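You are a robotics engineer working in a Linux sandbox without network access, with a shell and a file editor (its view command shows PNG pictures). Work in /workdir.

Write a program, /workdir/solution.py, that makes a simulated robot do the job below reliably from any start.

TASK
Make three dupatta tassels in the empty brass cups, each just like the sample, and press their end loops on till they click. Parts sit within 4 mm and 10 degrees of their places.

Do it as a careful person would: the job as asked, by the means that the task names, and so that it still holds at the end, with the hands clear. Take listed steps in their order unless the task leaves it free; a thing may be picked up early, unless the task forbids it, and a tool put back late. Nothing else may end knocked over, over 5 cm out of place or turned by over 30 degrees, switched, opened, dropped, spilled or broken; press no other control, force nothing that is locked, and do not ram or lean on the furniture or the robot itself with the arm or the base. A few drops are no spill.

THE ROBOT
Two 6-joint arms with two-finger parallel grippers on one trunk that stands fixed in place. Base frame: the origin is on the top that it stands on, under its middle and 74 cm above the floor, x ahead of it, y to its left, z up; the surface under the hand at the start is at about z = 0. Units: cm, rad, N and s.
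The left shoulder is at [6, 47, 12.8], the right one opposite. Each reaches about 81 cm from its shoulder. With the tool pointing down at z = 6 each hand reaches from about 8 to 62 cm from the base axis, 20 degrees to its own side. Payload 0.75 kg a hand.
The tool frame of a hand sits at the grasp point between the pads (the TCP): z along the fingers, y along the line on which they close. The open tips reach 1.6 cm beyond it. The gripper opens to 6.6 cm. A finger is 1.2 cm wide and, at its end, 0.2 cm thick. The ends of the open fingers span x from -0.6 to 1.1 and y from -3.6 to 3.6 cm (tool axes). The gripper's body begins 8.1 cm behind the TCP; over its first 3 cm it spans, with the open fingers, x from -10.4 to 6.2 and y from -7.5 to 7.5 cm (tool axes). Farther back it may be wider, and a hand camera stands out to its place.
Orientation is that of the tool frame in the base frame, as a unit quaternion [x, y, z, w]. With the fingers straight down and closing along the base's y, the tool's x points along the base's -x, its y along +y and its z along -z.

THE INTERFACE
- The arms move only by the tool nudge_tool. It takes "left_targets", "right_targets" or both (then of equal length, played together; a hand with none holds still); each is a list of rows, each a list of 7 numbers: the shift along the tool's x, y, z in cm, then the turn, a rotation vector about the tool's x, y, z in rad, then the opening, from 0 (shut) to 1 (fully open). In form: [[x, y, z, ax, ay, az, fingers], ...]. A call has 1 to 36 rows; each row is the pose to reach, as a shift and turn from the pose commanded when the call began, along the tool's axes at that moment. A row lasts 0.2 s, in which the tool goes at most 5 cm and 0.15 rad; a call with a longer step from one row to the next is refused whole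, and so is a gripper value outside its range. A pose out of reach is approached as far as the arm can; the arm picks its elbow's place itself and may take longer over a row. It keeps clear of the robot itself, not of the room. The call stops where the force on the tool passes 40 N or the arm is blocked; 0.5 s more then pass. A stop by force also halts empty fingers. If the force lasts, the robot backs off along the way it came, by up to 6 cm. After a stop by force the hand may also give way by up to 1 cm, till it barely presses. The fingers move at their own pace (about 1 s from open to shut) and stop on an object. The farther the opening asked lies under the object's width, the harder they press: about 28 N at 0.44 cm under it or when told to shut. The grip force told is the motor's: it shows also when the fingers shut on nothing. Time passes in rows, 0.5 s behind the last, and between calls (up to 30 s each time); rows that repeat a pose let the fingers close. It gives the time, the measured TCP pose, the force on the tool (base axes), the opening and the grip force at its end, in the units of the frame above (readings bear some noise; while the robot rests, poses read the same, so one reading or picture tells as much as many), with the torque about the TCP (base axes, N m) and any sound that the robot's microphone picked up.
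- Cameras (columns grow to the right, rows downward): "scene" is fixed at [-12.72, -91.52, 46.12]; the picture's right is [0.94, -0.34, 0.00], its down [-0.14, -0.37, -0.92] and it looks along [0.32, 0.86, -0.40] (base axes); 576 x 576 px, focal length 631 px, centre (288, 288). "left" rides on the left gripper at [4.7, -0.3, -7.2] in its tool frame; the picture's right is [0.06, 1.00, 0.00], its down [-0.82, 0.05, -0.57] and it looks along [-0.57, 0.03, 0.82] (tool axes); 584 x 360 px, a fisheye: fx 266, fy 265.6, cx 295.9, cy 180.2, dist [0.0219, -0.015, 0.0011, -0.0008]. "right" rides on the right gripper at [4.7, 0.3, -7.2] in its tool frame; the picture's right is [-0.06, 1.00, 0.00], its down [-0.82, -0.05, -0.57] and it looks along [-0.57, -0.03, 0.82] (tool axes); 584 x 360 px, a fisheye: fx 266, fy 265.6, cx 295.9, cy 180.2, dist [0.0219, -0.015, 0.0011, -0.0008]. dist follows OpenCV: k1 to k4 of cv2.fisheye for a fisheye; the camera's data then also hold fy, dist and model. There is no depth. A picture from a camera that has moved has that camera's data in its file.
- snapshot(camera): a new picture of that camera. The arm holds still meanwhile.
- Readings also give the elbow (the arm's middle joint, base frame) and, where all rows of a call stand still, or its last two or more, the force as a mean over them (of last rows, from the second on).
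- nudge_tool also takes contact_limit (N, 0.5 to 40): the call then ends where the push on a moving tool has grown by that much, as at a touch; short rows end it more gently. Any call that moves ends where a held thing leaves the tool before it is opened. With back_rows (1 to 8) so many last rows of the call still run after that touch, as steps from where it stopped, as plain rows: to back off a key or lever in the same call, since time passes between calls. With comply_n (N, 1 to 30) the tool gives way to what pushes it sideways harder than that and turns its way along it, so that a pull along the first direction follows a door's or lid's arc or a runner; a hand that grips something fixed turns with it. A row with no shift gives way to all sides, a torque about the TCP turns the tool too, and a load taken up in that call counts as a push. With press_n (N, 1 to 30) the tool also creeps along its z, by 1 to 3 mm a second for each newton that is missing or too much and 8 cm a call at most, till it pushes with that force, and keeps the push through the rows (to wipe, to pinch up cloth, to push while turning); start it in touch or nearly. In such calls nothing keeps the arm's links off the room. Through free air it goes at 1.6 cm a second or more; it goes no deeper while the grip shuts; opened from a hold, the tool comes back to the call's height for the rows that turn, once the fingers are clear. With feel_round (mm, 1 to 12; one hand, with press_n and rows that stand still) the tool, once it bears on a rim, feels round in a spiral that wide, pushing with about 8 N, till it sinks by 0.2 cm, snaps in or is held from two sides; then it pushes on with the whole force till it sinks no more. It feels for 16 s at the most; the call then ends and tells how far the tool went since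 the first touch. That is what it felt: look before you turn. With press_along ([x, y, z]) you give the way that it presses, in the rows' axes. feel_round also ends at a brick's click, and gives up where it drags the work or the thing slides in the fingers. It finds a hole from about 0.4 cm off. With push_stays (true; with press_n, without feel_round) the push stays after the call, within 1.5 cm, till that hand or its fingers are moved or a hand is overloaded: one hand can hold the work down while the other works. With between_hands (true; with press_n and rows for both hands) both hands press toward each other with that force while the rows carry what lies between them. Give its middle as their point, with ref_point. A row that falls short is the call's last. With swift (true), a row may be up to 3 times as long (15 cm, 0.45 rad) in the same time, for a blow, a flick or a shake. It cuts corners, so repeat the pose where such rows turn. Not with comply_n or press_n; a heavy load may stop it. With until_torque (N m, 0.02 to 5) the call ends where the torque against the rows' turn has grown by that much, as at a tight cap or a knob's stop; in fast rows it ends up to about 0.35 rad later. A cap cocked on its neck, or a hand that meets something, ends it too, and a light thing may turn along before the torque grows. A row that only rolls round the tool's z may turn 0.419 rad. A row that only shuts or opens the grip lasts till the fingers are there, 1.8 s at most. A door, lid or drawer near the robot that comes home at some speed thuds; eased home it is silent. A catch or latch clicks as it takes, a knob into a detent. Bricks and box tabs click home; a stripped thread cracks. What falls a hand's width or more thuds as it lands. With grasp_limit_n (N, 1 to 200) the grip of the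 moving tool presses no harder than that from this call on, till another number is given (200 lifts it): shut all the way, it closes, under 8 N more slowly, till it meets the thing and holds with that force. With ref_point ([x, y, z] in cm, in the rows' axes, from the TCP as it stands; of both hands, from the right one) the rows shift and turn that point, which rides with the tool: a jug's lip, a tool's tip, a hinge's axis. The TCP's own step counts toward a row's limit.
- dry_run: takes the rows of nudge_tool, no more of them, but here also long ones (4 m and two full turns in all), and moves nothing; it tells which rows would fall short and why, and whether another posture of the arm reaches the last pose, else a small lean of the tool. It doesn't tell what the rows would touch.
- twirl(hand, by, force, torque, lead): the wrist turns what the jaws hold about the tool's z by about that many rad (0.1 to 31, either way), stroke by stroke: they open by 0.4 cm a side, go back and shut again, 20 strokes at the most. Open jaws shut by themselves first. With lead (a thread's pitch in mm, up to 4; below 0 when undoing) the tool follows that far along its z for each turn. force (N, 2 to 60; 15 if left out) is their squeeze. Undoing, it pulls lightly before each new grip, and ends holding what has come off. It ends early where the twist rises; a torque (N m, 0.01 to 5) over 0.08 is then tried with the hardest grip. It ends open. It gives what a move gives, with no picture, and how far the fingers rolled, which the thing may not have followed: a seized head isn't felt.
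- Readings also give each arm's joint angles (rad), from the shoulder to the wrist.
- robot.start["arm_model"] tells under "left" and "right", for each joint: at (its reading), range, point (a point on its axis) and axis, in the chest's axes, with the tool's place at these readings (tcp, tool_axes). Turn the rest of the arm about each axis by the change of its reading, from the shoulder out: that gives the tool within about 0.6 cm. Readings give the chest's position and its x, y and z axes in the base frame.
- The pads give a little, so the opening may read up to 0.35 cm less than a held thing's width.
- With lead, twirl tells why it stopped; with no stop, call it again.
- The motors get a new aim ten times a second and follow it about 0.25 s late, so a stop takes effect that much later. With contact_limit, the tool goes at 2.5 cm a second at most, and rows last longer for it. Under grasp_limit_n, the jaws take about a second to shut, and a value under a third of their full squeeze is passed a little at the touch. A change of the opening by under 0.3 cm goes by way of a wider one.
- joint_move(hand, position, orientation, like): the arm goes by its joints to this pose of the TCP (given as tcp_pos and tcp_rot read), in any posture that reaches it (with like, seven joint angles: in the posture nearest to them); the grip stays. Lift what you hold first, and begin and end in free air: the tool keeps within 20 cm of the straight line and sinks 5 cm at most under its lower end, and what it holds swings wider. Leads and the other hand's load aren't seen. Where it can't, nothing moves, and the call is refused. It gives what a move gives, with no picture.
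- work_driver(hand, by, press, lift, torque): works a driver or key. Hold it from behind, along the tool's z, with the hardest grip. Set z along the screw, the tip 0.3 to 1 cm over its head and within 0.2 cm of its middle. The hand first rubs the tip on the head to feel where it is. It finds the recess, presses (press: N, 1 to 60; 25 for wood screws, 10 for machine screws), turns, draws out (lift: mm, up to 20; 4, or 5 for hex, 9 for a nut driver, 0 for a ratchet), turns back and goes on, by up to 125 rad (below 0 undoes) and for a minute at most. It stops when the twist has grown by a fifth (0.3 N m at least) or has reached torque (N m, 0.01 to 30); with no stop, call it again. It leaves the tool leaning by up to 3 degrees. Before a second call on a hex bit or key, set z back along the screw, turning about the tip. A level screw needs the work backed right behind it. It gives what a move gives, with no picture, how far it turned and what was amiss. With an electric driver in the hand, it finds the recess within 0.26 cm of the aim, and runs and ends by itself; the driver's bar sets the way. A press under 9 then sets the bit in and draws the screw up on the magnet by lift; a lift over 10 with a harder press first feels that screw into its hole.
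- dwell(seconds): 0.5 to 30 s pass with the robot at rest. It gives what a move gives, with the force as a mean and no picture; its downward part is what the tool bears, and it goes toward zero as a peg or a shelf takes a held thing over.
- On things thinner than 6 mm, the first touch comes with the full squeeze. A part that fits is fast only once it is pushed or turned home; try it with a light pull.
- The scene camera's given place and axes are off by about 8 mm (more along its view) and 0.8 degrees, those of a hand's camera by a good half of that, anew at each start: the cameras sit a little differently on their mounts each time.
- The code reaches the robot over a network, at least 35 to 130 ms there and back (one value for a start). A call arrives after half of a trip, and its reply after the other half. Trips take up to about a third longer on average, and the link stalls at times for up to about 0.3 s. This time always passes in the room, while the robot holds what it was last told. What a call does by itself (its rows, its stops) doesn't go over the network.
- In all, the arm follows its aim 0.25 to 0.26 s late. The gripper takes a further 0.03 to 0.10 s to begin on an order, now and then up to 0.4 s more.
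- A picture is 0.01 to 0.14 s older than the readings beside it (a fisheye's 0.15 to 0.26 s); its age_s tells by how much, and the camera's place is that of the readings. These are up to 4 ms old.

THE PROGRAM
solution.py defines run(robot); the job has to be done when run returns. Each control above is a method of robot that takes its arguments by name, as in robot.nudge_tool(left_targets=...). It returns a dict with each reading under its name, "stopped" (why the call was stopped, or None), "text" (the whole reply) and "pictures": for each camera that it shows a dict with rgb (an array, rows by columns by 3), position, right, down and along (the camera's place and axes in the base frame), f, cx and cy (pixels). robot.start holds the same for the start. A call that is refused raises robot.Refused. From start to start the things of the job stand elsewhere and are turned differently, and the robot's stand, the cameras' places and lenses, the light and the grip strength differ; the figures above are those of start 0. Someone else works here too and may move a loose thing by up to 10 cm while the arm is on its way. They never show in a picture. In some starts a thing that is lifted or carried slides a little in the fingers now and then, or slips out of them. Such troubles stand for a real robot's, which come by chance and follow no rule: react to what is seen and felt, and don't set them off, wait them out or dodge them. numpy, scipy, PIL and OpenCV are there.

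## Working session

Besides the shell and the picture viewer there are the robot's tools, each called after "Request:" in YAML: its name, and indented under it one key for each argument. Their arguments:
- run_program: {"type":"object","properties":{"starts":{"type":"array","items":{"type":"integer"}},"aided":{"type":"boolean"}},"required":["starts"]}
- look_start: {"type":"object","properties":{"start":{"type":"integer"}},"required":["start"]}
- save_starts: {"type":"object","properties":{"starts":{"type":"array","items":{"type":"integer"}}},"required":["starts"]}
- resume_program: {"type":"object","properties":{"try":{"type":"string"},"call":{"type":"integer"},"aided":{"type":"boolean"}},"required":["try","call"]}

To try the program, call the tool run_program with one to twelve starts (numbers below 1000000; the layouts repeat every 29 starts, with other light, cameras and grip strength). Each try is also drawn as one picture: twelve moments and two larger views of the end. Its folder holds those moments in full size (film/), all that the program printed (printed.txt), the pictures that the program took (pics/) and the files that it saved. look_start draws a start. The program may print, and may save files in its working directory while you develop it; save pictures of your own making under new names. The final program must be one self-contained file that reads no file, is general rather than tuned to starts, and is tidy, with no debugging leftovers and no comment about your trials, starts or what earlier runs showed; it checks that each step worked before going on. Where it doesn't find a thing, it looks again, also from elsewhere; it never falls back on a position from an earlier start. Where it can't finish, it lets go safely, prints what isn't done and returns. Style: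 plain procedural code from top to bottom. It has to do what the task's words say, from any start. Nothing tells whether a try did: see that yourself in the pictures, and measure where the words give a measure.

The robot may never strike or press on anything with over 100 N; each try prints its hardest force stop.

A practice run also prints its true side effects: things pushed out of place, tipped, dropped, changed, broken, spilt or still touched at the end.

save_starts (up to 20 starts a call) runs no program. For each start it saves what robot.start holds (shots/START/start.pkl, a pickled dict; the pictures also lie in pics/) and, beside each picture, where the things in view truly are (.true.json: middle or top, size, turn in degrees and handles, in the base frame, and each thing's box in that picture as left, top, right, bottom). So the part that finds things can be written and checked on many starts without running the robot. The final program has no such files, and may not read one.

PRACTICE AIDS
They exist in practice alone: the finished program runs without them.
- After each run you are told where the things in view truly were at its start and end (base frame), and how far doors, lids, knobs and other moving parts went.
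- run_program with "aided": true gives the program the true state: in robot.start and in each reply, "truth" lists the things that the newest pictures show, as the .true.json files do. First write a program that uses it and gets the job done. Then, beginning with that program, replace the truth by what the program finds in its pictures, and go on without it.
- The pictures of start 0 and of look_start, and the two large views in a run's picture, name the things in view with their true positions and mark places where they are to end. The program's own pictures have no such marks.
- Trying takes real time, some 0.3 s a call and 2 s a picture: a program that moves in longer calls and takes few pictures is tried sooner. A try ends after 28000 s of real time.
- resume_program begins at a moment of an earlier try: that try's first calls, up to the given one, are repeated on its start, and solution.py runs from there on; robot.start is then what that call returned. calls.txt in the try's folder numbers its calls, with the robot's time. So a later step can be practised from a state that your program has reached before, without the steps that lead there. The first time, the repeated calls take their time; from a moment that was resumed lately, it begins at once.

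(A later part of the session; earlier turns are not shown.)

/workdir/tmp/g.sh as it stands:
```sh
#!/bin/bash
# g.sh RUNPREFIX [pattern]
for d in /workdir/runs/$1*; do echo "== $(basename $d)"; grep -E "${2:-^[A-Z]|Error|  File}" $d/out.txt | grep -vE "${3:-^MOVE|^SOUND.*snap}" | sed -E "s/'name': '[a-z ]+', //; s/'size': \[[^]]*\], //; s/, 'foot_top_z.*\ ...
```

Request:
run_program:
  starts: [210,239,212,213,214,215,216,217,218,219,220,221]
  aided: true

```text
start 210: the program ran to its end; ended at 782 s after 538 calls; force stops 0; side effects: none; picture: runs/025_start210/film.png
truly, at the start (base frame, cm): silk tassel middle [26.3, 30.1, 7.2], turned -58.0 degrees; bell cap middle [6.4, -14.9, 0.8], turned -149.0 degrees; large bead middle [36.0, -44.7, 1.6], turned 136.0 degrees; pearl bead middle [32.1, -33.6, 1.2], turned -112.0 degrees; silk tassel middle [29.3, 25.2, 7.2], turned -58.0 degrees; bell cap middle [34.3, -52.7, 0.8], turned 177.0 degrees; large bead middle [22.8, 0.0, 1.2], turned 133.0 degrees; pearl bead middle [19.0, -6.3, 0.8], turned -26.0 degrees; silk tassel middle [32.4, 20.3, 7.2], turned -58.0 degrees; bell cap middle [40.9, -14.9, 0.8], turned 80.0 degrees; large bead middle [39.2, -34.4, 1.6], turned 17.0 degrees; pearl bead middle [44.6, -6.3, 0.8], turned -37.0 degrees; end loop middle [48.7, -14.3, 1.3], turned 76.0 degrees; end loop middle [21.2, -52.4, 1.3], turned -82.0 degrees; end loop middle [23.8, -9.5, 1.3], turned 155.0 degrees; spare bead middle [32.9, -26.6, 1.2], turned -90.0 degrees
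truly, at the end (base frame, cm): silk tassel middle [32.5, -12.1, 8.2], turned -83.0 degrees; bell cap middle [32.4, 2.0, 9.2], turned -177.0 degrees; large bead middle [32.6, -5.1, 11.2], turned 112.0 degrees; pearl bead middle [32.4, 1.9, 13.1], turned -76.0 degrees; silk tassel middle [32.5, -5.0, 8.2], turned -80.0 degrees; bell cap middle [32.6, -5.0, 9.2], turned -114.0 degrees; large bead middle [32.4, 2.0, 11.2], turned 142.0 degrees; pearl bead middle [32.5, -5.0, 13.1], turned -12.0 degrees; silk tassel middle [32.4, 2.0, 8.2], turned -72.0 degrees; bell cap middle [32.6, -12.1, 9.2], turned 51.0 degrees; large bead middle [32.5, -12.0, 11.2], turned 79.0 degrees; pearl bead middle [32.6, -12.0, 13.1], turned -31.0 degrees; end loop middle [32.4, 2.0, 15.2], turned 87.0 degrees; end loop middle [32.5, -5.0, 15.2], turned 86.0 degrees; end loop middle [32.5, -12.1, 15.2], turned 89.0 degrees; spare bead middle [23.3, -43.4, 1.6], turned -90.0 degrees

start 239: the program ran to its end; ended at 1960 s after 1160 calls; force stops 2, the hardest at 45 N; side effects: none; picture: runs/025_start239/film.png
truly, at the start (base frame, cm): silk tassel middle [26.3, 30.1, 7.2], turned -58.0 degrees; bell cap middle [6.4, -14.9, 0.8], turned -149.0 degrees; large bead middle [36.0, -44.7, 1.6], turned 136.0 degrees; pearl bead middle [32.1, -33.6, 1.2], turned -112.0 degrees; silk tassel middle [29.3, 25.2, 7.2], turned -58.0 degrees; bell cap middle [34.3, -52.7, 0.8], turned 177.0 degrees; large bead middle [22.8, 0.0, 1.2], turned 133.0 degrees; pearl bead middle [19.0, -6.3, 0.8], turned -26.0 degrees; silk tassel middle [32.4, 20.3, 7.2], turned -58.0 degrees; bell cap middle [40.9, -14.9, 0.8], turned 80.0 degrees; large bead middle [39.2, -34.4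, 1.6], turned 17.0 degrees; pearl bead middle [44.6, -6.3, 0.8], turned -37.0 degrees; end loop middle [48.7, -14.3, 1.3], turned 76.0 degrees; end loop middle [21.2, -52.4, 1.3], turned -82.0 degrees; end loop middle [23.8, -9.5, 1.3], turned 155.0 degrees; spare bead middle [32.9, -26.6, 1.2], turned -90.0 degrees
truly, at the end (base frame, cm): silk tassel middle [32.5, -12.0, 8.2], turned -82.0 degrees; bell cap middle [32.5, 2.0, 9.2], turned -85.0 degrees; large bead middle [32.5, 1.9, 11.2], turned -17.0 degrees; pearl bead middle [32.5, 1.9, 13.1], turned -57.0 degrees; silk tassel middle [32.5, -4.9, 8.2], turned -79.0 degrees; bell cap middle [32.5, -5.0, 9.2], turned -133.0 degrees; large bead middle [32.6, -4.9, 11.2], turned -151.0 degrees; pearl bead middle [32.6, -4.9, 13.1], turned 71.0 degrees; silk tassel middle [32.5, 2.0, 8.2], turned 136.0 degrees; bell cap middle [32.5, -12.0, 9.2], turned 47.0 degrees; large bead middle [32.4, -11.9, 11.2], turned 61.0 degrees; pearl bead middle [32.5, -12.1, 13.1], turned -80.0 degrees; end loop middle [32.5, -12.0, 15.2], turned -91.0 degrees; end loop middle [32.5, 2.0, 15.2], turned 91.0 degrees; end loop middle [32.5, -4.9, 15.2], turned 87.0 degrees; spare bead middle [23.3, -43.4, 1.6], turned -90.0 degrees

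start 212: the program ran to its end; ended at 851 s after 610 calls; force stops 0; side effects: none; picture: runs/025_start212/film.png
truly, at the start (base frame, cm): silk tassel middle [38.3, 41.3, 7.2], turned -70.0 degrees; bell cap middle [8.5, -33.4, 0.8], turned -173.0 degrees; large bead middle [28.9, -42.9, 1.2], turned 64.0 degrees; pearl bead middle [57.4, -3.2, 0.8], turned 93.0 degrees; silk tassel middle [40.3, 35.9, 7.2], turned -70.0 degrees; bell cap middle [24.2, 0.1, 0.8], turned -138.0 degrees; large bead middle [41.8, 3.9, 1.2], turned 14.0 degrees; pearl bead middle [23.3, -29.1, 1.2], turned 162.0 degrees; silk tassel middle [42.3, 30.4, 7.2], turned -70.0 degrees; bell cap middle [22.8, 8.4, 0.8], turned 131.0 degrees; large bead middle [16.4, -4.0, 1.2], turned 171.0 degrees; pearl bead middle [42.5, -0.7, 0.8], turned 157.0 degrees; end loop middle [39.9, -27.3, 1.7], turned -105.0 degrees; end loop middle [40.1, -41.3, 1.3], turned 121.0 degrees; end loop middle [23.5, -6.8, 1.3], turned 66.0 degrees; spare bead middle [32.9, -16.6, 1.2], turned -90.0 degrees
truly, at the end (base frame, cm): silk tassel middle [32.5, -2.0, 8.2], turned -122.0 degrees; bell cap middle [32.5, 4.9, 9.2], turned 42.0 degrees; large bead middle [32.6, 5.1, 11.2], turned 117.0 degrees; pearl bead middle [32.5, 12.1, 13.1], turned 119.0 degrees; silk tassel middle [32.5, 5.0, 8.2], turned -110.0 degrees; bell cap middle [32.5, -2.0, 9.2], turned -147.0 degrees; large bead middle [32.5, 12.0, 11.2], turned 10.0 degrees; pearl bead middle [32.5, 5.0, 13.1], turned 151.0 degrees; silk tassel middle [32.5, 12.1, 8.2], turned -98.0 degrees; bell cap middle [32.5, 12.0, 9.2], turned 144.0 degrees; large bead middle [32.5, -2.1, 11.2], turned 151.0 degrees; pearl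 bead middle [32.4, -2.0, 13.1], turned -177.0 degrees; end loop middle [32.5, -2.0, 15.2], turned -91.0 degrees; end loop middle [32.5, 5.0, 15.2], turned 89.0 degrees; end loop middle [32.5, 12.1, 15.2], turned 86.0 degrees; spare bead middle [23.3, -33.4, 1.6], turned -90.0 degrees

start 213: the program ran to its end; ended at 704 s after 511 calls; force stops 0; side effects: none; picture: runs/025_start213/film.png
truly, at the start (base frame, cm): silk tassel middle [22.6, 36.0, 7.2], turned -118.0 degrees; bell cap middle [22.0, -4.8, 0.8], turned 104.0 degrees; large bead middle [3.9, -15.9, 1.2], turned 79.0 degrees; pearl bead middle [39.8, -24.4, 1.2], turned 107.0 degrees; silk tassel middle [19.9, 30.9, 7.2], turned -118.0 degrees; bell cap middle [47.6, -11.4, 0.8], turned -93.0 degrees; large bead middle [22.8, -24.1, 1.6], turned 98.0 degrees; pearl bead middle [41.1, 8.0, 0.8], turned -76.0 degrees; silk tassel middle [17.2, 25.8, 7.2], turned -118.0 degrees; bell cap middle [38.6, 1.6, 0.8], turned 177.0 degrees; large bead middle [17.4, -8.1, 1.2], turned -10.0 degrees; pearl bead middle [48.8, -6.7, 0.8], turned -53.0 degrees; end loop middle [38.4, -29.5, 1.7], turned 165.0 degrees; end loop middle [35.2, -41.7, 1.3], turned 7.0 degrees; end loop middle [21.0, 8.5, 1.3], turned 146.0 degrees; spare bead middle [28.1, -16.6, 1.6], turned -90.0 degrees
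truly, at the end (base frame, cm): silk tassel middle [32.4, -2.0, 8.2], turned -133.0 degrees; bell cap middle [32.5, 5.1, 9.2], turned 98.0 degrees; large bead middle [32.6, 5.1, 11.2], turned 47.0 degrees; pearl bead middle [32.5, -2.0, 13.1], turned 163.0 degrees; silk tassel middle [32.5, 5.0, 8.2], turned -129.0 degrees; bell cap middle [32.4, -2.0, 9.2], turned -74.0 degrees; large bead middle [32.4, -1.9, 11.2], turned 134.0 degrees; pearl bead middle [32.4, 12.1, 13.1], turned -51.0 degrees; silk tassel middle [32.4, 12.0, 8.2], turned -108.0 degrees; bell cap middle [32.4, 12.1, 9.2], turned -98.0 degrees; large bead middle [32.4, 12.0, 11.2], turned 15.0 degrees; pearl bead middle [32.5, 5.1, 13.1], turned -32.0 degrees; end loop middle [32.5, 5.0, 15.2], turned -85.0 degrees; end loop middle [32.4, -2.0, 15.2], turned 90.0 degrees; end loop middle [32.4, 12.0, 15.2], turned 91.0 degrees; spare bead middle [23.3, -33.4, 1.6], turned -90.0 degrees

start 214: the program ran to its end; ended at 873 s after 608 calls; force stops 0; side effects: none; picture: runs/025_start214/film.png
truly, at the start (base frame, cm): silk tassel middle [23.6, 31.7, 7.2], turned -89.0 degrees; bell cap middle [30.2, -10.8, 0.8], turned -52.0 degrees; large bead middle [39.6, -46.3, 1.2], turned 160.0 degrees; pearl bead middle [53.1, -12.6, 0.8], turned -111.0 degrees; silk tassel middle [23.7, 25.9, 7.2], turned -89.0 degrees; bell cap middle [47.7, 2.4, 0.8], turned 2.0 degrees; large bead middle [17.9, -36.4, 1.2], turned 126.0 degrees; pearl bead middle [49.8, -8.2, 0.8], turned -128.0 degrees; silk tassel middle [23.8, 20.1, 7.2], turned -89.0 degrees; bell cap middle [9.0, -17.6, 0.8], turned -152.0 degrees; large bead middle [26.6, -26.5, 1.6], turned -112.0 degrees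; pearl bead middle [22.3, -48.2, 0.8], turned 9.0 degrees; end loop middle [47.8, -32.9, 1.3], turned 25.0 degrees; end loop middle [48.6, -39.1, 1.3], turned -122.0 degrees; end loop middle [40.0, -32.3, 1.7], turned 57.0 degrees; spare bead middle [33.1, -21.6, 1.6], turned -90.0 degrees
truly, at the end (base frame, cm): silk tassel middle [37.6, -7.0, 8.2], turned -107.0 degrees; bell cap middle [37.6, -7.0, 9.2], turned -55.0 degrees; large bead middle [37.5, 7.1, 11.2], turned 173.0 degrees; pearl bead middle [37.6, -7.0, 13.1], turned -94.0 degrees; silk tassel middle [37.5, -0.1, 8.2], turned -95.0 degrees; bell cap middle [37.4, 7.0, 9.2], turned -79.0 degrees; large bead middle [37.6, -7.0, 11.2], turned -144.0 degrees; pearl bead middle [37.5, 0.0, 13.1], turned -109.0 degrees; silk tassel middle [37.5, 7.1, 8.2], turned -89.0 degrees; bell cap middle [37.6, -0.1, 9.2], turned -179.0 degrees; large bead middle [37.5, 0.0, 11.2], turned -55.0 degrees; pearl bead middle [37.5, 7.0, 13.1], turned -32.0 degrees; end loop middle [37.6, -7.0, 15.2], turned 99.0 degrees; end loop middle [37.5, 7.1, 15.2], turned -90.0 degrees; end loop middle [37.5, -0.1, 15.2], turned 92.0 degrees; spare bead middle [28.3, -38.4, 1.6], turned -90.0 degrees

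start 215: the program ran to its end; ended at 700 s after 518 calls; force stops 0; side effects: none; picture: runs/025_start215/film.png
truly, at the start (base frame, cm): silk tassel middle [26.4, 34.0, 7.2], turned -86.0 degrees; bell cap middle [42.3, -38.0, 0.8], turned -24.0 degrees; large bead middle [52.8, -7.1, 1.2], turned -68.0 degrees; pearl bead middle [19.8, -36.0, 0.8], turned -9.0 degrees; silk tassel middle [26.8, 28.2, 7.2], turned -86.0 degrees; bell cap middle [58.0, -4.2, 0.8], turned 147.0 degrees; large bead middle [8.6, -9.9, 1.2], turned 135.0 degrees; pearl bead middle [24.6, 7.4, 0.8], turned 52.0 degrees; silk tassel middle [27.3, 22.4, 7.2], turned -86.0 degrees; bell cap middle [46.9, 7.7, 0.8], turned -9.0 degrees; large bead middle [27.1, -1.4, 1.2], turned 110.0 degrees; pearl bead middle [27.0, -12.4, 1.2], turned 108.0 degrees; end loop middle [43.8, 1.7, 1.3], turned 83.0 degrees; end loop middle [35.4, -28.9, 1.7], turned 81.0 degrees; end loop middle [29.7, 9.9, 1.3], turned -61.0 degrees; spare bead middle [33.1, -11.6, 1.6], turned -90.0 degrees
truly, at the end (base frame, cm): silk tassel middle [37.5, 2.9, 8.2], turned -108.0 degrees; bell cap middle [37.4, 2.9, 9.2], turned 12.0 degrees; large bead middle [37.4, 2.9, 11.2], turned -50.0 degrees; pearl bead middle [37.5, 10.0, 13.1], turned -99.0 degrees; silk tassel middle [37.5, 10.0, 8.2], turned -92.0 degrees; bell cap middle [37.6, 10.0, 9.2], turned -145.0 degrees; large bead middle [37.5, 10.0, 11.2], turned 173.0 degrees; pearl bead middle [37.5, 17.0, 13.1], turned 75.0 degrees; silk tassel middle [37.5, 17.0, 8.2], turned -82.0 degrees; bell cap middle [37.5, 17.1, 9.2], turned -7.0 degrees; large bead middle [37.6, 16.9, 11.2], turned 133.0 degrees; pearl bead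 middle [37.5, 3.0, 13.1], turned 151.0 degrees; end loop middle [37.5, 17.0, 15.2], turned 126.0 degrees; end loop middle [37.5, 2.9, 15.2], turned 91.0 degrees; end loop middle [37.5, 10.0, 15.2], turned -87.0 degrees; spare bead middle [28.3, -28.4, 1.6], turned -90.0 degrees

start 216: the program ran to its end; ended at 699 s after 511 calls; force stops 0; side effects: none; picture: runs/025_start216/film.png
truly, at the start (base frame, cm): silk tassel middle [17.1, 31.5, 7.2], turned -95.0 degrees; bell cap middle [49.5, -11.6, 0.8], turned -57.0 degrees; large bead middle [27.3, -34.9, 1.6], turned 146.0 degrees; pearl bead middle [12.9, -15.7, 0.8], turned -127.0 degrees; silk tassel middle [16.6, 25.7, 7.2], turned -95.0 degrees; bell cap middle [38.2, -16.0, 0.8], turned -79.0 degrees; large bead middle [13.7, 8.4, 1.2], turned -125.0 degrees; pearl bead middle [50.8, -16.7, 0.8], turned 61.0 degrees; silk tassel middle [16.1, 19.9, 7.2], turned -95.0 degrees; bell cap middle [11.4, -4.4, 0.8], turned 138.0 degrees; large bead middle [16.5, -22.6, 1.6], turned 13.0 degrees; pearl bead middle [33.9, -7.1, 0.8], turned -126.0 degrees; end loop middle [33.4, -30.9, 1.7], turned -84.0 degrees; end loop middle [31.9, -45.4, 1.3], turned 132.0 degrees; end loop middle [17.8, -8.6, 1.3], turned -52.0 degrees; spare bead middle [27.9, -21.6, 1.2], turned -90.0 degrees
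truly, at the end (base frame, cm): silk tassel middle [27.5, -7.0, 8.2], turned -113.0 degrees; bell cap middle [27.5, 7.0, 9.2], turned -22.0 degrees; large bead middle [27.6, 0.0, 11.2], turned -178.0 degrees; pearl bead middle [27.5, 7.0, 13.1], turned -105.0 degrees; silk tassel middle [27.5, -0.1, 8.2], turned -98.0 degrees; bell cap middle [27.5, -0.1, 9.2], turned -59.0 degrees; large bead middle [27.4, 7.0, 11.2], turned -109.0 degrees; pearl bead middle [27.5, 0.0, 13.1], turned 88.0 degrees; silk tassel middle [27.5, 7.0, 8.2], turned -85.0 degrees; bell cap middle [27.4, -7.0, 9.2], turned 116.0 degrees; large bead middle [27.5, -7.0, 11.2], turned 69.0 degrees; pearl bead middle [27.5, -6.9, 13.1], turned -103.0 degrees; end loop middle [27.5, -7.0, 15.2], turned -90.0 degrees; end loop middle [27.5, -0.1, 15.2], turned -90.0 degrees; end loop middle [27.5, 7.0, 15.2], turned -88.0 degrees; ball of yarn middle [53.1, -44.5, 10.5], turned -73.0 degrees

start 217: the program ran to its end; ended at 653 s after 495 calls; force stops 0; side effects: none; picture: runs/025_start217/film.png
truly, at the start (base frame, cm): silk tassel middle [21.0, 21.0, 7.2], turned -112.0 degrees; bell cap middle [32.6, -51.2, 0.8], turned 39.0 degrees; large bead middle [29.9, -28.1, 1.6], turned -78.0 degrees; pearl bead middle [34.6, -38.5, 1.2], turned -50.0 degrees; silk tassel middle [18.8, 15.6, 7.2], turned -112.0 degrees; bell cap middle [13.1, -11.3, 0.8], turned 25.0 degrees; large bead middle [41.3, -9.4, 1.2], turned -163.0 degrees; pearl bead middle [2.5, -19.5, 0.8], turned -121.0 degrees; silk tassel middle [16.7, 10.3, 7.2], turned -112.0 degrees; bell cap middle [31.1, -46.1, 0.8], turned 152.0 degrees; large bead middle [43.1, -42.5, 1.2], turned 77.0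 degrees; pearl bead middle [42.2, -3.9, 0.8], turned -103.0 degrees; end loop middle [33.6, -32.2, 1.7], turned 69.0 degrees; end loop middle [41.2, -50.0, 1.3], turned -76.0 degrees; end loop middle [21.2, -4.3, 1.3], turned -155.0 degrees; magnifying glass middle [61.5, 48.0, 0.9], turned -65.0 degrees
truly, at the end (base frame, cm): silk tassel middle [32.5, 0.0, 8.2], turned -111.0 degrees; bell cap middle [32.4, -6.9, 9.2], turned 113.0 degrees; large bead middle [32.4, -7.1, 11.2], turned -61.0 degrees; pearl bead middle [32.5, -7.1, 13.1], turned -7.0 degrees; silk tassel middle [32.5, 7.1, 8.2], turned -101.0 degrees; bell cap middle [32.4, 7.1, 9.2], turned 51.0 degrees; large bead middle [32.5, 0.0, 11.2], turned -177.0 degrees; pearl bead middle [32.5, -0.1, 13.1], turned -158.0 degrees; silk tassel middle [32.4, -7.0, 8.2], turned -136.0 degrees; bell cap middle [32.4, -0.1, 9.2], turned 167.0 degrees; large bead middle [32.5, 7.0, 11.2], turned 163.0 degrees; pearl bead middle [32.4, 7.0, 13.1], turned -106.0 degrees; end loop middle [32.4, -7.0, 15.2], turned 93.0 degrees; end loop middle [32.5, 0.0, 15.2], turned -94.0 degrees; end loop middle [32.5, 7.1, 15.2], turned -88.0 degrees; spare bead middle [23.3, -38.4, 1.6], turned -90.0 degrees

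start 218: the program ran to its end; ended at 715 s after 537 calls; force stops 0; side effects: none; picture: runs/025_start218/film.png
truly, at the start (base frame, cm): silk tassel middle [22.0, 32.5, 7.2], turned -65.0 degrees; bell cap middle [22.5, -38.2, 0.8], turned -25.0 degrees; large bead middle [27.2, -3.3, 1.2], turned -109.0 degrees; pearl bead middle [40.4, -21.7, 1.2], turned -133.0 degrees; silk tassel middle [24.5, 27.3, 7.2], turned -65.0 degrees; bell cap middle [52.8, 4.1, 0.8], turned 105.0 degrees; large bead middle [30.9, 3.3, 1.2], turned 148.0 degrees; pearl bead middle [12.2, -11.7, 0.8], turned -82.0 degrees; silk tassel middle [27.0, 22.0, 7.2], turned -65.0 degrees; bell cap middle [37.0, 24.3, 0.8], turned 165.0 degrees; large bead middle [29.7, -35.6, 1.2], turned 23.0 degrees; pearl bead middle [28.8, -19.4, 1.2], turned 53.0 degrees; end loop middle [42.6, -27.4, 1.7], turned -15.0 degrees; end loop middle [41.7, -35.4, 1.3], turned -78.0 degrees; end loop middle [25.1, 11.7, 1.3], turned 52.0 degrees; spare bead middle [33.1, -11.6, 1.6], turned -90.0 degrees
truly, at the end (base frame, cm): silk tassel middle [37.5, 2.9, 8.2], turned -74.0 degrees; bell cap middle [37.4, 3.0, 9.2], turned -106.0 degrees; large bead middle [37.4, 17.1, 11.2], turned -99.0 degrees; pearl bead middle [37.5, 10.0, 13.1], turned -60.0 degrees; silk tassel middle [37.5, 10.0, 8.2], turned -67.0 degrees; bell cap middle [37.4, 17.1, 9.2], turned 93.0 degrees; large bead middle [37.5, 9.9, 11.2], turned 112.0 degrees; pearl bead middle [37.4, 17.1, 13.1], turned -44.0 degrees; silk tassel middle [37.5, 17.1, 8.2], turned -56.0 degrees; bell cap middle [37.4, 10.0, 9.2], turned 177.0 degrees; large bead middle [37.5, 2.9, 11.2], turned 9.0 degrees; pearl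 bead middle [37.6, 3.0, 13.1], turned 61.0 degrees; end loop middle [37.5, 2.9, 15.2], turned 89.0 degrees; end loop middle [37.5, 17.1, 15.2], turned 93.0 degrees; spare bead middle [28.3, -28.4, 1.6], turned -90.0 degrees; tassel stand middle [24.5, 27.3, 1.2], turned -65.0 degrees

start 219: the program ran to its end; ended at 764 s after 527 calls; force stops 0; side effects: none; picture: runs/025_start219/film.png
truly, at the start (base frame, cm): silk tassel middle [8.0, 31.5, 7.2], turned -104.0 degrees; bell cap middle [6.1, -32.1, 0.8], turned 108.0 degrees; large bead middle [3.6, -16.7, 1.2], turned -103.0 degrees; pearl bead middle [12.1, -9.6, 0.8], turned -173.0 degrees; silk tassel middle [6.7, 25.9, 7.2], turned -104.0 degrees; bell cap middle [15.6, -22.5, 1.2], turned 8.0 degrees; large bead middle [25.6, -28.1, 1.6], turned -175.0 degrees; pearl bead middle [29.7, 1.6, 0.8], turned 77.0 degrees; silk tassel middle [5.3, 20.2, 7.2], turned -104.0 degrees; bell cap middle [34.7, -19.5, 0.8], turned 98.0 degrees; large bead middle [26.2, -47.6, 1.2], turned 100.0 degrees; pearl bead middle [26.8, -10.6, 0.8], turned -126.0 degrees; end loop middle [27.1, -32.3, 1.7], turned 58.0 degrees; end loop middle [31.9, -45.8, 1.3], turned -125.0 degrees; end loop middle [31.8, -5.7, 1.3], turned -123.0 degrees; ball of yarn middle [43.1, -36.9, 4.7], turned -97.0 degrees
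truly, at the end (base frame, cm): silk tassel middle [22.4, -7.0, 8.2], turned -91.0 degrees; bell cap middle [22.4, 0.0, 9.2], turned -168.0 degrees; large bead middle [22.4, -7.0, 11.2], turned -131.0 degrees; pearl bead middle [22.5, 6.9, 13.1], turned 178.0 degrees; silk tassel middle [22.5, 0.0, 8.2], turned -87.0 degrees; bell cap middle [22.5, -7.0, 9.2], turned -111.0 degrees; large bead middle [22.5, 0.0, 11.2], turned -178.0 degrees; pearl bead middle [22.5, 0.0, 13.1], turned 23.0 degrees; silk tassel middle [22.5, 6.9, 8.2], turned -80.0 degrees; bell cap middle [22.6, 6.9, 9.2], turned 148.0 degrees; large bead middle [22.5, 6.9, 11.2], turned 134.0 degrees; pearl bead middle [22.4, -7.0, 13.1], turned 153.0 degrees; end loop middle [22.5, 6.9, 15.2], turned 90.0 degrees; end loop middle [22.5, 0.0, 15.2], turned -91.0 degrees; end loop middle [22.4, -7.0, 15.2], turned -91.0 degrees; ball of yarn middle [48.1, -44.5, 10.5], turned -73.0 degrees

start 220: the program ran to its end; ended at 686 s after 511 calls; force stops 0; side effects: none; picture: runs/025_start220/film.png
truly, at the start (base frame, cm): silk tassel middle [18.2, 26.3, 7.2], turned -67.0 degrees; bell cap middle [10.5, -29.7, 0.8], turned 127.0 degrees; large bead middle [27.7, -30.4, 1.6], turned -119.0 degrees; pearl bead middle [23.2, -3.6, 0.8], turned -171.0 degrees; silk tassel middle [20.5, 21.0, 7.2], turned -67.0 degrees; bell cap middle [23.4, 2.9, 0.8], turned -81.0 degrees; large bead middle [40.1, 6.1, 1.2], turned 179.0 degrees; pearl bead middle [44.3, -1.3, 0.8], turned -146.0 degrees; silk tassel middle [22.8, 15.6, 7.2], turned -67.0 degrees; bell cap middle [51.0, -8.3, 0.8], turned 55.0 degrees; large bead middle [22.3, -22.6, 1.6], turned -45.0 degrees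; pearl bead middle [28.4, -34.9, 1.2], turned 25.0 degrees; end loop middle [37.8, -31.4, 1.7], turned 165.0 degrees; end loop middle [31.0, -42.1, 1.3], turned 49.0 degrees; end loop middle [22.3, -27.7, 1.7], turned -14.0 degrees; tassel stand middle [20.5, 21.0, 1.2], turned -67.0 degrees
truly, at the end (base frame, cm): silk tassel middle [32.5, -2.0, 8.2], turned -71.0 degrees; bell cap middle [32.5, -2.0, 9.2], turned 150.0 degrees; large bead middle [32.5, 4.9, 11.2], turned -107.0 degrees; pearl bead middle [32.5, -2.0, 13.1], turned -178.0 degrees; silk tassel middle [32.5, 4.9, 8.2], turned -67.0 degrees; bell cap middle [32.5, 11.9, 9.2], turned -65.0 degrees; large bead middle [32.5, 12.0, 11.2], turned -108.0 degrees; pearl bead middle [32.6, 12.0, 13.1], turned -144.0 degrees; silk tassel middle [32.5, 12.0, 8.2], turned -60.0 degrees; bell cap middle [32.4, 5.0, 9.2], turned 77.0 degrees; large bead middle [32.6, -2.0, 11.2], turned 34.0 degrees; pearl bead middle [32.5, 4.9, 13.1], turned 3.0 degrees; end loop middle [32.5, 4.9, 15.2], turned -84.0 degrees; end loop middle [32.5, 12.0, 15.2], turned 89.0 degrees; end loop middle [32.5, -2.0, 15.2], turned 84.0 degrees; spare bead middle [23.3, -33.4, 1.6], turned -90.0 degrees

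start 221: the program ran to its end; ended at 888 s after 607 calls; force stops 0; side effects: none; picture: runs/025_start221/film.png
truly, at the start (base frame, cm): silk tassel middle [21.2, 32.4, 7.2], turned -87.0 degrees; bell cap middle [42.8, -49.8, 0.8], turned -20.0 degrees; large bead middle [28.9, -21.4, 1.6], turned -88.0 degrees; pearl bead middle [6.9, -20.6, 0.8], turned 163.0 degrees; silk tassel middle [21.5, 26.6, 7.2], turned -87.0 degrees; bell cap middle [26.4, -3.0, 0.8], turned -70.0 degrees; large bead middle [51.8, -7.5, 1.2], turned 22.0 degrees; pearl bead middle [12.7, -12.3, 0.8], turned 80.0 degrees; silk tassel middle [21.9, 20.9, 7.2], turned -87.0 degrees; bell cap middle [25.5, 1.9, 0.8], turned -4.0 degrees; large bead middle [43.5, -4.3, 1.2], turned -166.0 degrees; pearl bead middle [30.3, -9.5, 0.8], turned -170.0 degrees; end loop middle [37.7, -32.6, 1.7], turned -55.0 degrees; end loop middle [22.9, -48.9, 1.3], turned 22.0 degrees; end loop middle [27.2, -27.5, 1.7], turned -132.0 degrees; spare bead middle [33.1, -21.6, 1.6], turned -90.0 degrees
truly, at the end (base frame, cm): silk tassel middle [37.4, -7.1, 8.2], turned -104.0 degrees; bell cap middle [37.4, -7.0, 9.2], turned 49.0 degrees; large bead middle [37.5, 7.0, 11.2], turned -65.0 degrees; pearl bead middle [37.5, 0.1, 13.1], turned 130.0 degrees; silk tassel middle [37.4, 0.0, 8.2], turned -90.0 degrees; bell cap middle [37.4, 7.0, 9.2], turned -54.0 degrees; large bead middle [37.5, 0.0, 11.2], turned 39.0 degrees; pearl bead middle [37.5, 7.0, 13.1], turned 111.0 degrees; silk tassel middle [37.4, 7.0, 8.2], turned -80.0 degrees; bell cap middle [37.5, 0.1, 9.2], turned -18.0 degrees; large bead middle [37.4, -7.0, 11.2], turned 109.0 degrees; pearl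 bead middle [37.4, -7.0, 13.1], turned -177.0 degrees; end loop middle [37.4, 0.0, 15.2], turned -81.0 degrees; end loop middle [37.4, 7.0, 15.2], turned 94.0 degrees; end loop middle [37.4, -7.1, 15.2], turned -91.0 degrees; spare bead middle [28.3, -38.4, 1.6], turned -90.0 degrees
```

```bash
cd /workdir; W=150 tmp/g.sh 025 'TROUBLE|MISSED|TURNED|RAKE|LOAD NOT|CAME ALONG|thud|DONE|Error|STOPPED|REVIEWED' | head -150
```

```text
== 025_start210
TROUBLE a loop is not where it was 598.2 call 433 pic 107
DONE [5, 5, 5]
== 025_start212
TURNED bead 16 | T-e [ 0.06 0. -0.14] tilt 17 call 319 pic 80
TURNED pearl 8 | T-e [ 0.02 -0.04 -0.04] tilt 9 call 414 pic 102
MISSED pearl [ 0.09 -0.05 -0.22] | T-e [ 0.04 0.12 -0.18] tilt 1 call 455 pic 111
TROUBLE a loop is not where it was 743.1 call 544 pic 133
DONE [5, 5, 5]
== 025_start213
DONE [5, 5, 5]
== 025_start214
TROUBLE a cap is not where it was 303.8 call 212 pic 57
TURNED bead 7 | T-e [-0.04 -0.17 0.03] tilt 0 call 330 pic 86
TURNED bead 12 | T-e [-0.2 -0.02 -0.05] tilt 15 call 350 pic 93
MISSED pearl [0.02 0.05 0.1 ] | T-e [-0.14 0.22 -0.1 ] tilt 1 call 454 pic 116
MISSED pearl [0.02 0.01 0.01] | T-e [-0.06 0.26 -0.11] tilt 12 call 471 pic 120
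DONE [5, 5, 5]
== 025_start215
TURNED loop 24 | T-e [0.7 0.74 0.04] tilt 0 call 501 pic 124
TURNED loop 20 | T-e [ 0.58 0.43 -0.12] tilt 24 call 503 pic 125
DONE [5, 5, 5]
== 025_start216
TURNED pearl 15 | T-e [-0.51 -0.01 0.26] tilt 1 call 379 pic 96
TROUBLE a loop's ring stands otherwise than it seemed 608.1 call 452 pic 114
DONE [5, 5, 5]
== 025_start217
TURNED tassel 6 | T-e [0.37 0.27 0.25] tilt 0 call 63 pic 27
DONE [5, 5, 5]
== 025_start218
TROUBLE a bead is not where it was 411.5 call 303 pic 78
MISSED pearl [ 0.01 -0.01 -0.21] | T-e [-0.55 0.89 -0.09] tilt 0 call 390 pic 100
DONE [5, 5, 5]
== 025_start219
TROUBLE a cap is not where it was 217.5 call 140 pic 43
TURNED bead 10 | T-e [-0.31 0.14 0.06] tilt 10 call 327 pic 93
DONE [5, 5, 5]
== 025_start220
DONE [5, 5, 5]
== 025_start221
MISSED bead [-0.08 0.13 -0.12] | T-e [ 0.13 0.07 -0.03] tilt 1 call 291 pic 75
TROUBLE the fingers did not close on the bead 449.3 call 327 pic 83
TURNED bead 7 | T-e [0.17 0.03 0.04] tilt 7 call 344 pic 88
TROUBLE a loop is not where it was 679.1 call 479 pic 121
DONE [5, 5, 5]
== 025_start239
TURNED tassel 8 | T-e [0.44 0.15 0.28] tilt 3 call 65 pic 28
TROUBLE INJECTED after tassel 137.8 call 84 pic 29
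REVIEWED tassel True True call 90 pic 30
TROUBLE INJECTED after tassel 221.4 call 147 pic 41
REVIEWED tassel True True call 171 pic 50
MISSED cap [-0.05 0. -0.31] | T-e [0.27 0.14 0.31] tilt 2 call 225 pic 63
TROUBLE INJECTED after cap 365.9 call 247 pic 67
REVIEWED cap True True call 253 pic 68
MISSED bead [ 0.08 -0.03 -0.3 ] | T-e [0.38 0.36 0.05] tilt 2 call 311 pic 81
TROUBLE INJECTED after bead 525.4 call 363 pic 92
REVIEWED bead True True call 378 pic 98
MISSED pearl [-0.07 -0.09 0.16] | T-e [0.33 0.33 0.04] tilt 0 call 427 pic 111
TROUBLE INJECTED after pearl 688.2 call 481 pic 122
REVIEWED pearl True True call 486 pic 123
TROUBLE INJECTED after loop 827.8 call 572 pic 144
TROUBLE the fingers did not close on the loop 867.3 call 590 pic 149
TROUBLE a loop is not where it was 881.8 call 597 pic 151
TROUBLE the fingers did not close on the loop 917.1 call 616 pic 156
TURNED loop 20 | T-e [ 0.25 0.74 -0.36] tilt 18 call 633 pic 161
MISSED loop [-0.03 -0.06 1.78] | T-e [ 0.4 0.5 -0.18] tilt 9 call 643 pic 163
TROUBLE the pin of a tassel is not to be seen 960.8 call 648 pic 165
STOPPED 651 stopped in row 10 (right hand): the force on the tool passed its limit at 45 N (the readings are from after the stop)
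TROUBLE the right hand was stopped: stopped in row 10 (right hand): the force on the tool passed its limit at 45 N (the readings are from after the st
REVIEWED loop False True call 669 pic 170
TROUBLE the pin of a tassel is not to be seen 1043.1 call 685 pic 176
REVIEWED loop False False call 703 pic 181
REVIEWED loop False False call 706 pic 182
REVIEWED loop False False call 709 pic 183
REVIEWED tassel False False call 711 pic 184
REVIEWED tassel False False call 714 pic 185
REVIEWED tassel False False call 717 pic 186
TROUBLE a tassel is not where it was 1174.8 call 731 pic 192
TROUBLE a tassel is not where it was 1209.6 call 747 pic 198
TROUBLE a tassel is not where it was 1241.2 call 762 pic 204
STOPPED 803 stopped in row 6 (right hand): the force on the tool passed its limit at 42 N (the readings are from after the stop)
TROUBLE the right hand was stopped: stopped in row 6 (right hand): the force on the tool passed its limit at 42 N (the readings are from after the sto
TURNED tassel 12 | T-e [2.75 1.53 1.19] tilt 87 call 818 pic 221
LOAD NOT SEEN 0.417910447761194 | T-e [ 0.26 -0.25 2.94] tilt 26 call 821 pic 222
TURNED tassel 13 | T-e [ 0.68 -0.01 -0.15] tilt 88 call 857 pic 236
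LOAD NOT SEEN 0.1111111111111111 | T-e [-2.92 -0.58 -4.2 ] tilt 12 call 860 pic 237
SOUND 864 thud
REVIEWED cap False True call 905 pic 247
REVIEWED bead False True call 955 pic 260
REVIEWED pearl False True call 1020 pic 278
LOAD NOT SEEN None | T-e [0.57 0.28 0.04] tilt 0 call 1121 pic 305
LOAD NOT SEEN None | T-e [0.42 0.28 0.09] tilt 0 call 1124 pic 306
DONE [5, 5, 5]
```

```bash
cd /workdir; grep -vE "^   (sink|centre|sight)" runs/025_start239/out.txt | sed -E "s/'name': '[a-z ]+', //; s/'size': \[[^]]*\], //; s/, 'foot_top_z.*\}/}/; s/array\(//g; s/  +/ /g" | cut -c1-190 | sed -n '/INJECTED after loop/,/STOPPED 803/p' | grep -v "^travel" | head -100
```

```text
TROUBLE INJECTED after loop 827.8 call 572 pic 144
Setback: INJECTED after loop
 located [0.04 0.25 0. ] | T-e [ 0.33 0.21 -0.45] tilt 0
 sits [0.04 0.25 0. ]
 located [-0.17 0.13 0. ] | T-e [ 0.54 0.33 -0.45] tilt 0
MOVE loop [31.96 1.77 14.35] to [32.13 1.64 1.8 ] left 18 rooms 5.4 5.3 headings [-108.66 -105.05] 852.1 call 580 pic 146
 located [0.26 0.1 0. ] | T-e [ 0.28 0.23 -0.45] tilt 0
 located [-0.01 0.16 -0. ] | T-e [ 0.29 0.08 -0.45] tilt 0
 ring [86.06 87.54] {'centre': [32.5, 2.1, 15.2], 'yaw': 89.0, 'tilt': 0}
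 located [0.03 0.04 0. ] | T-e [ 0.26 0.03 -0.45] tilt 0
 gripped 0.15 off [ 0.09 -0. 0.27] moved [0.03 0.03 0.21]
TROUBLE the fingers did not close on the loop 867.3 call 590 pic 149
Setback: the fingers did not close on the loop
MOVE loop [32.24 2.07 14.35] to [32.13 1.64 1.8 ] left 42 rooms 6.1 5.6 headings [-77.18 -75.05] 871.3 call 593 pic 149
 located [-0.22 0.18 0. ] | T-e [ 0.48 -0.15 -0.45] tilt 0
TROUBLE a loop is not where it was 881.8 call 597 pic 151
Setback: a loop is not where it was
 located [-0.36 0.38 0. ] | T-e [ 0.73 0.07 -0.45] tilt 0
 sits [-0.36 0.38 0. ]
 located [-0.13 0.05 0. ] | T-e [ 0.5 0.4 -0.45] tilt 0
MOVE loop [32. 1.7 14.35] to [ 32.05 -12.32 1.81] right 42 rooms 1.8 5.1 headings [37.24 53.09] 903.2 call 605 pic 153
 located [-0.23 -0.21 -0. ] | T-e [ 0.73 0.61 -0.45] tilt 0
 located [-0.08 -0.07 0. ] | T-e [ 0.81 0.68 -0.45] tilt 0
 ring [-106.18 -109.67] {'centre': [32.5, 2.1, 15.2], 'yaw': 71.0, 'tilt': 0}
 gripped 0.0 off [-0.33 0.2 -0.17] moved [ 0.02 -0.18 -0.16]
TROUBLE the fingers did not close on the loop 917.1 call 616 pic 156
Setback: the fingers did not close on the loop
MOVE loop [31.69 1.42 14.35] to [ 32.05 -12.32 1.81] right 18 rooms 3.8 5.1 headings [ 93.75 113.09] 921.5 call 619 pic 156
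 located [ 0.48 -0.03 -0. ] | T-e [ 0.34 0.61 -0.45] tilt 0
 located [-0.02 -0.09 0. ] | T-e [ 0.35 0.7 -0.45] tilt 0
 ring [-109.67 -117.63] {'centre': [32.5, 2.0, 15.2], 'yaw': 61.0, 'tilt': 0}
 located [ 0. -0.06 0. ] | T-e [ 0.35 0.76 -0.45] tilt 0
 gripped 1.1 off [ 0.07 0.01 -0.01] moved [-0. 0.01 -0.04]
 grasp | T-e [ 0.35 0.76 -0.41] tilt 0
 load [-0.04 -0. -0.02] turned 4 match 0.96 width 1.1 | T-e [ 0.29 0.71 -0.43] tilt 0
 load [-0.05 0.01 0.03] turned 20 match 1.0 width 1.1 | T-e [ 0.25 0.74 -0.36] tilt 18
TURNED loop 20 | T-e [ 0.25 0.74 -0.36] tilt 18 call 633 pic 161
 refit 2.9 0.0
 load [-0.02 -0.01 -0.01] turned 4 match 0.78 width 1.1 | T-e [ 0.29 0.46 -0.49] tilt 5
 tip [ 0.59 0.38 12.9 ] guess None 1.0 | T-tip [ 0.36 -0.86] tilt 5
 hover [-0.02 -0.05 1.45] | T-e [ 0.37 0.48 -0.31] tilt 10
 entered [-0.03 -0.06 1.78] | T-e [ 0.4 0.5 -0.18] tilt 9
MISSED loop [-0.03 -0.06 1.78] | T-e [ 0.4 0.5 -0.18] tilt 9 call 643 pic 163
 load [-0.15 -0. 0.03] turned 8 match 0.66 width 1.18 | T-e [ 0.44 0.32 -0.14] tilt 10
 refit 3.1 0.0
 load [0. 0.01 0. ] turned 8 match 0.67 width 1.18 | T-e [ 0.49 0.36 -0.14] tilt 9
 tip None guess None 1.0 | T-tip [ 0.45 -0.28] tilt 3
TROUBLE the pin of a tassel is not to be seen 960.8 call 648 pic 165
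Setback: the pin of a tassel is not to be seen
ASIDE loop [18. -9. 0.65] right up [ 0. -0. 1.] fingers [-0.01 -0.04 -1. ] call 650 pic 165
STOPPED 651 stopped in row 10 (right hand): the force on the tool passed its limit at 45 N (the readings are from after the stop); the commanded pose is now the measured one
SOUND 651 pop
TROUBLE the right hand was stopped: stopped in row 10 (right hand): the force on the tool passed its limit at 45 N (the readings are from after the stop); the commanded pose is now the measu
Setback: the right hand was stopped: stopped in row 10 (right hand): the force on the tool passed its limit at 45 N (the readings are from after the stop); the commanded pose is now the meas
ASIDE loop [18. -9. 0.65] right up [ 0. -0. 1.] fingers [-0.03 -0.03 -1. ] call 653 pic 165
 load [-0.08 -0.02 -0.32] turned 0 match 1.0 width 1.14 | T-e [0.31 0.22 0.24] tilt 1
 down [-0.03 -0.05 -0.02] | T-e [0.23 0.15 0.22] tilt 2
 rest 0.85 3
EXAMINED loop [18. -9. 0.65] ([17.87, -9.18, 0.65]), [0., 0., 1.])) {'centre': [18.3, -8.9, 1.3], 'yaw': 0.0, 'tilt': 0} call 667 pic 169
 sits None
REVIEWED loop False True call 669 pic 170
 located [-0.01 0.03 -0. ] | T-e [0.44 0.26 0. ] tilt 0
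MOVE loop [17.86 -9.16 -0. ] to [32.13 1.64 1.8 ] left 26 rooms 4.2 4.7 headings [-404.02 -135.05] 1022.0 call 672 pic 171
 located [ 0.01 -0.01 0. ] | T-e [0.43 0.27 0. ] tilt 0
 located [-0.01 0.01 0. ] | T-e [ 0.44 0.26 -0. ] tilt 0
 ring [-179.3 -174.36] {'centre': [18.3, -8.9, 1.3], 'yaw': 0.0, 'tilt': 0}
 located [ 0.01 -0.01 0. ] | T-e [ 0.43 0.27 -0. ] tilt 0
 gripped 1.17 off [ 0.05 -0.09 -0.16] moved [ 0.12 -0.03 -0.01]
 grasp | T-e [0.38 0.29 0.01] tilt 0
 load [0.01 0.01 0.01] turned 0 match 1.0 width 1.17 | T-e [ 0.31 0.33 -0.01] tilt 0
 load [0.01 0. 0. ] turned 4 match 1.0 width 1.17 | T-e [0.43 0.47 0.03] tilt 0
 tip None guess None 1.0 | T-tip [ 0.47 -6.54] tilt 0
TROUBLE the pin of a tassel is not to be seen 1043.1 call 685 pic 176
Setback: the pin of a tassel is not to be seen
ASIDE loop [18. 9. 0.65] left up [ 0. -0. 1.] fingers [-0.1 -0.43 -0.9 ] call 687 pic 176
 load [-0. -0. -0.] turned 0 match 1.0 width 1.17 | T-e [0.28 0.38 0.06] tilt 0
 down [-0.03 0.02 -0.03] | T-e [0.33 0.28 0.03] tilt 0
 rest 0.92 3
EXAMINED loop [18. 9. 0.65] ([17.98, 9.11, 0.65]), [0., 0., 1.])) {'centre': [18.3, 9.4, 1.3], 'yaw': -58.0, 'tilt': 0} call 701 pic 180
 sits None
REVIEWED loop False False call 703 pic 181
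 sits None
REVIEWED loop False False call 706 pic 182
 sits None
REVIEWED loop False False call 709 pic 183
 sits None
REVIEWED tassel False False call 711 pic 184
 sits None
REVIEWED tassel False False call 714 pic 185
 sits None
REVIEWED tassel False False call 717 pic 186
 candidates tassel [(0.66, [18.14, -5.19, 1.18])), (0.64, [18.12, -5.2 , 1.18]))]
 rest 0.63 3
EXAMINED tassel [18.14 -5.19 1.18] ([18.2 , -5.15, 1.18]), [-0.96, 0.26, -0.07])) {'centre': [15.7, -3.9, 1.2], 'yaw': -107.0, 'tilt': 90} call 726 pic 190
STAND UP tassel [18.2 -5.15 -2.07] [-0.96 0.26 -0.07] left tilt 15 heading 345 call 726 pic 190
 located [ 0.73 -0.17 0. ] | T-e [-3.23 1.42 -3.18] tilt 90
TROUBLE a tassel is not where it was 1174.8 call 731 pic 192
Setback: a tassel is not where it was
 candidates tassel [(0.61, [18.16, -5.23, 1.18])), (0.67, [18.28, -5.2 , 1.18]))]
 rest 0.61 3
```

```bash
cd /workdir; grep -vE "^   (sink|centre|sight)" runs/025_start218/out.txt | sed -E "s/'name': '[a-z ]+', //; s/'size': \[[^]]*\], //; s/, 'foot_top_z.*\}/}/; s/array\(//g; s/  +/ /g" | cut -c1-190 | grep -E "MOVE loop|snap|ring" | tail -12; echo; grep -vE "^   (sink|centre|sight)" runs/025_start221/out.txt | sed -E "s/'name': '[a-z ]+', //; s/'size': \[[^]]*\], //; s/, 'foot_top_z.*\}/}/; s/array\(//g; s/  +/ /g" | cut -c1-190 | grep -B9 -A12 "did not close"
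```

```text
 press 0 [ 0.05 0.14 -0.04] 1.16 snap | T-e [-0.93 0.83 -0.11] tilt 0
 ring 88.97919015222561 {'centre': [37.5, 17.1, 15.2], 'yaw': 93.0, 'tilt': 0}
MOVE loop [ 42.72 -28.3 0.4 ] to [38.15 2.23 1.8 ] right 26 rooms 2.5 5.4 headings [325.64 71.85] 631.0 call 477 pic 120
 ring [162.77 161.41] {'centre': [42.6, -27.4, 1.7], 'yaw': -15.0, 'tilt': 0}
SOUND 502 snap
 press 0 [-0.07 -0.11 -0.06] 1.22 snap | T-e [-0.62 0.76 0.01] tilt 0
 ring 88.97919015222561 {'centre': [37.5, 2.9, 15.2], 'yaw': 89.0, 'tilt': 0}
MOVE loop [ 41.73 -36.28 -0. ] to [38.28 9.24 1.8 ] right 34 rooms 2.2 2.1 headings [73.38 60.15] 674.2 call 507 pic 127
 ring [-77.79 -76.03] {'centre': [41.7, -35.4, 1.3], 'yaw': -78.0, 'tilt': 0}
SOUND 533 snap
 press 0 [ 0.02 -0.08 -0.09] 1.22 snap | T-e [-0.73 0.83 -0.06] tilt 0
 ring 88.97919015222561 {'centre': [37.5, 10.0, 15.2], 'yaw': -89.0, 'tilt': 0}

 seated [ 0.03 -0.07 0.05] | T-e [ 0.13 0.1 -0. ] tilt 1
 located [-0.06 -0.07 0. ] | T-e [0.12 0.1 0.05] tilt 0
 sits [-0.06 -0.07 0. ]
MOVE bead [43.45 -4.44 0. ] to [37.39 -7.12 1.8 ] right 2 rooms 0.9 3.2 headings [-11.35 51.8 ] 433.2 call 317 pic 80
travel right 33
 located [-0.08 -0.1 -0. ] | T-e [0.12 0.25 0.05] tilt 0
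 located [ 0.02 -0.02 0. ] | T-e [0.11 0.27 0.05] tilt 0
 located [ 0.03 -0.01 0. ] | T-e [0.08 0.27 0.05] tilt 0
 gripped 2.16 off [-0.06 0.08 -0.21] moved [-0.05 -0.07 -0.25]
TROUBLE the fingers did not close on the bead 449.3 call 327 pic 83
Setback: the fingers did not close on the bead
RELAY bead [43.42 -4.57 0. ] to [24. 0. 0.] right 26 call 330 pic 83
travel right 54
 located [ 0.06 -0.35 0. ] | T-e [0.22 0.22 0.05] tilt 0
 located [-0.02 -0.02 0. ] | T-e [0.24 0.24 0.05] tilt 0
 located [-0.05 0.02 0. ] | T-e [0.29 0.22 0.05] tilt 0
 gripped 2.26 off [-0.04 0.18 -0.16] moved [0.08 0.13 0. ]
 grasp | T-e [ 0.58 -0.14 0.45] tilt 4
 load [-0.05 -0.06 -0.22] turned 4 match 1.0 width 2.26 | T-e [ 0.5 -0.15 0.31] tilt 4
travel right 60
 load [ 0.19 0.04 -0.42] turned 7 match 1.0 width 2.21 | T-e [0.17 0.03 0.04] tilt 7
TURNED bead 7 | T-e [0.17 0.03 0.04] tilt 7 call 344 pic 88
 refit 3.8 0.0
```

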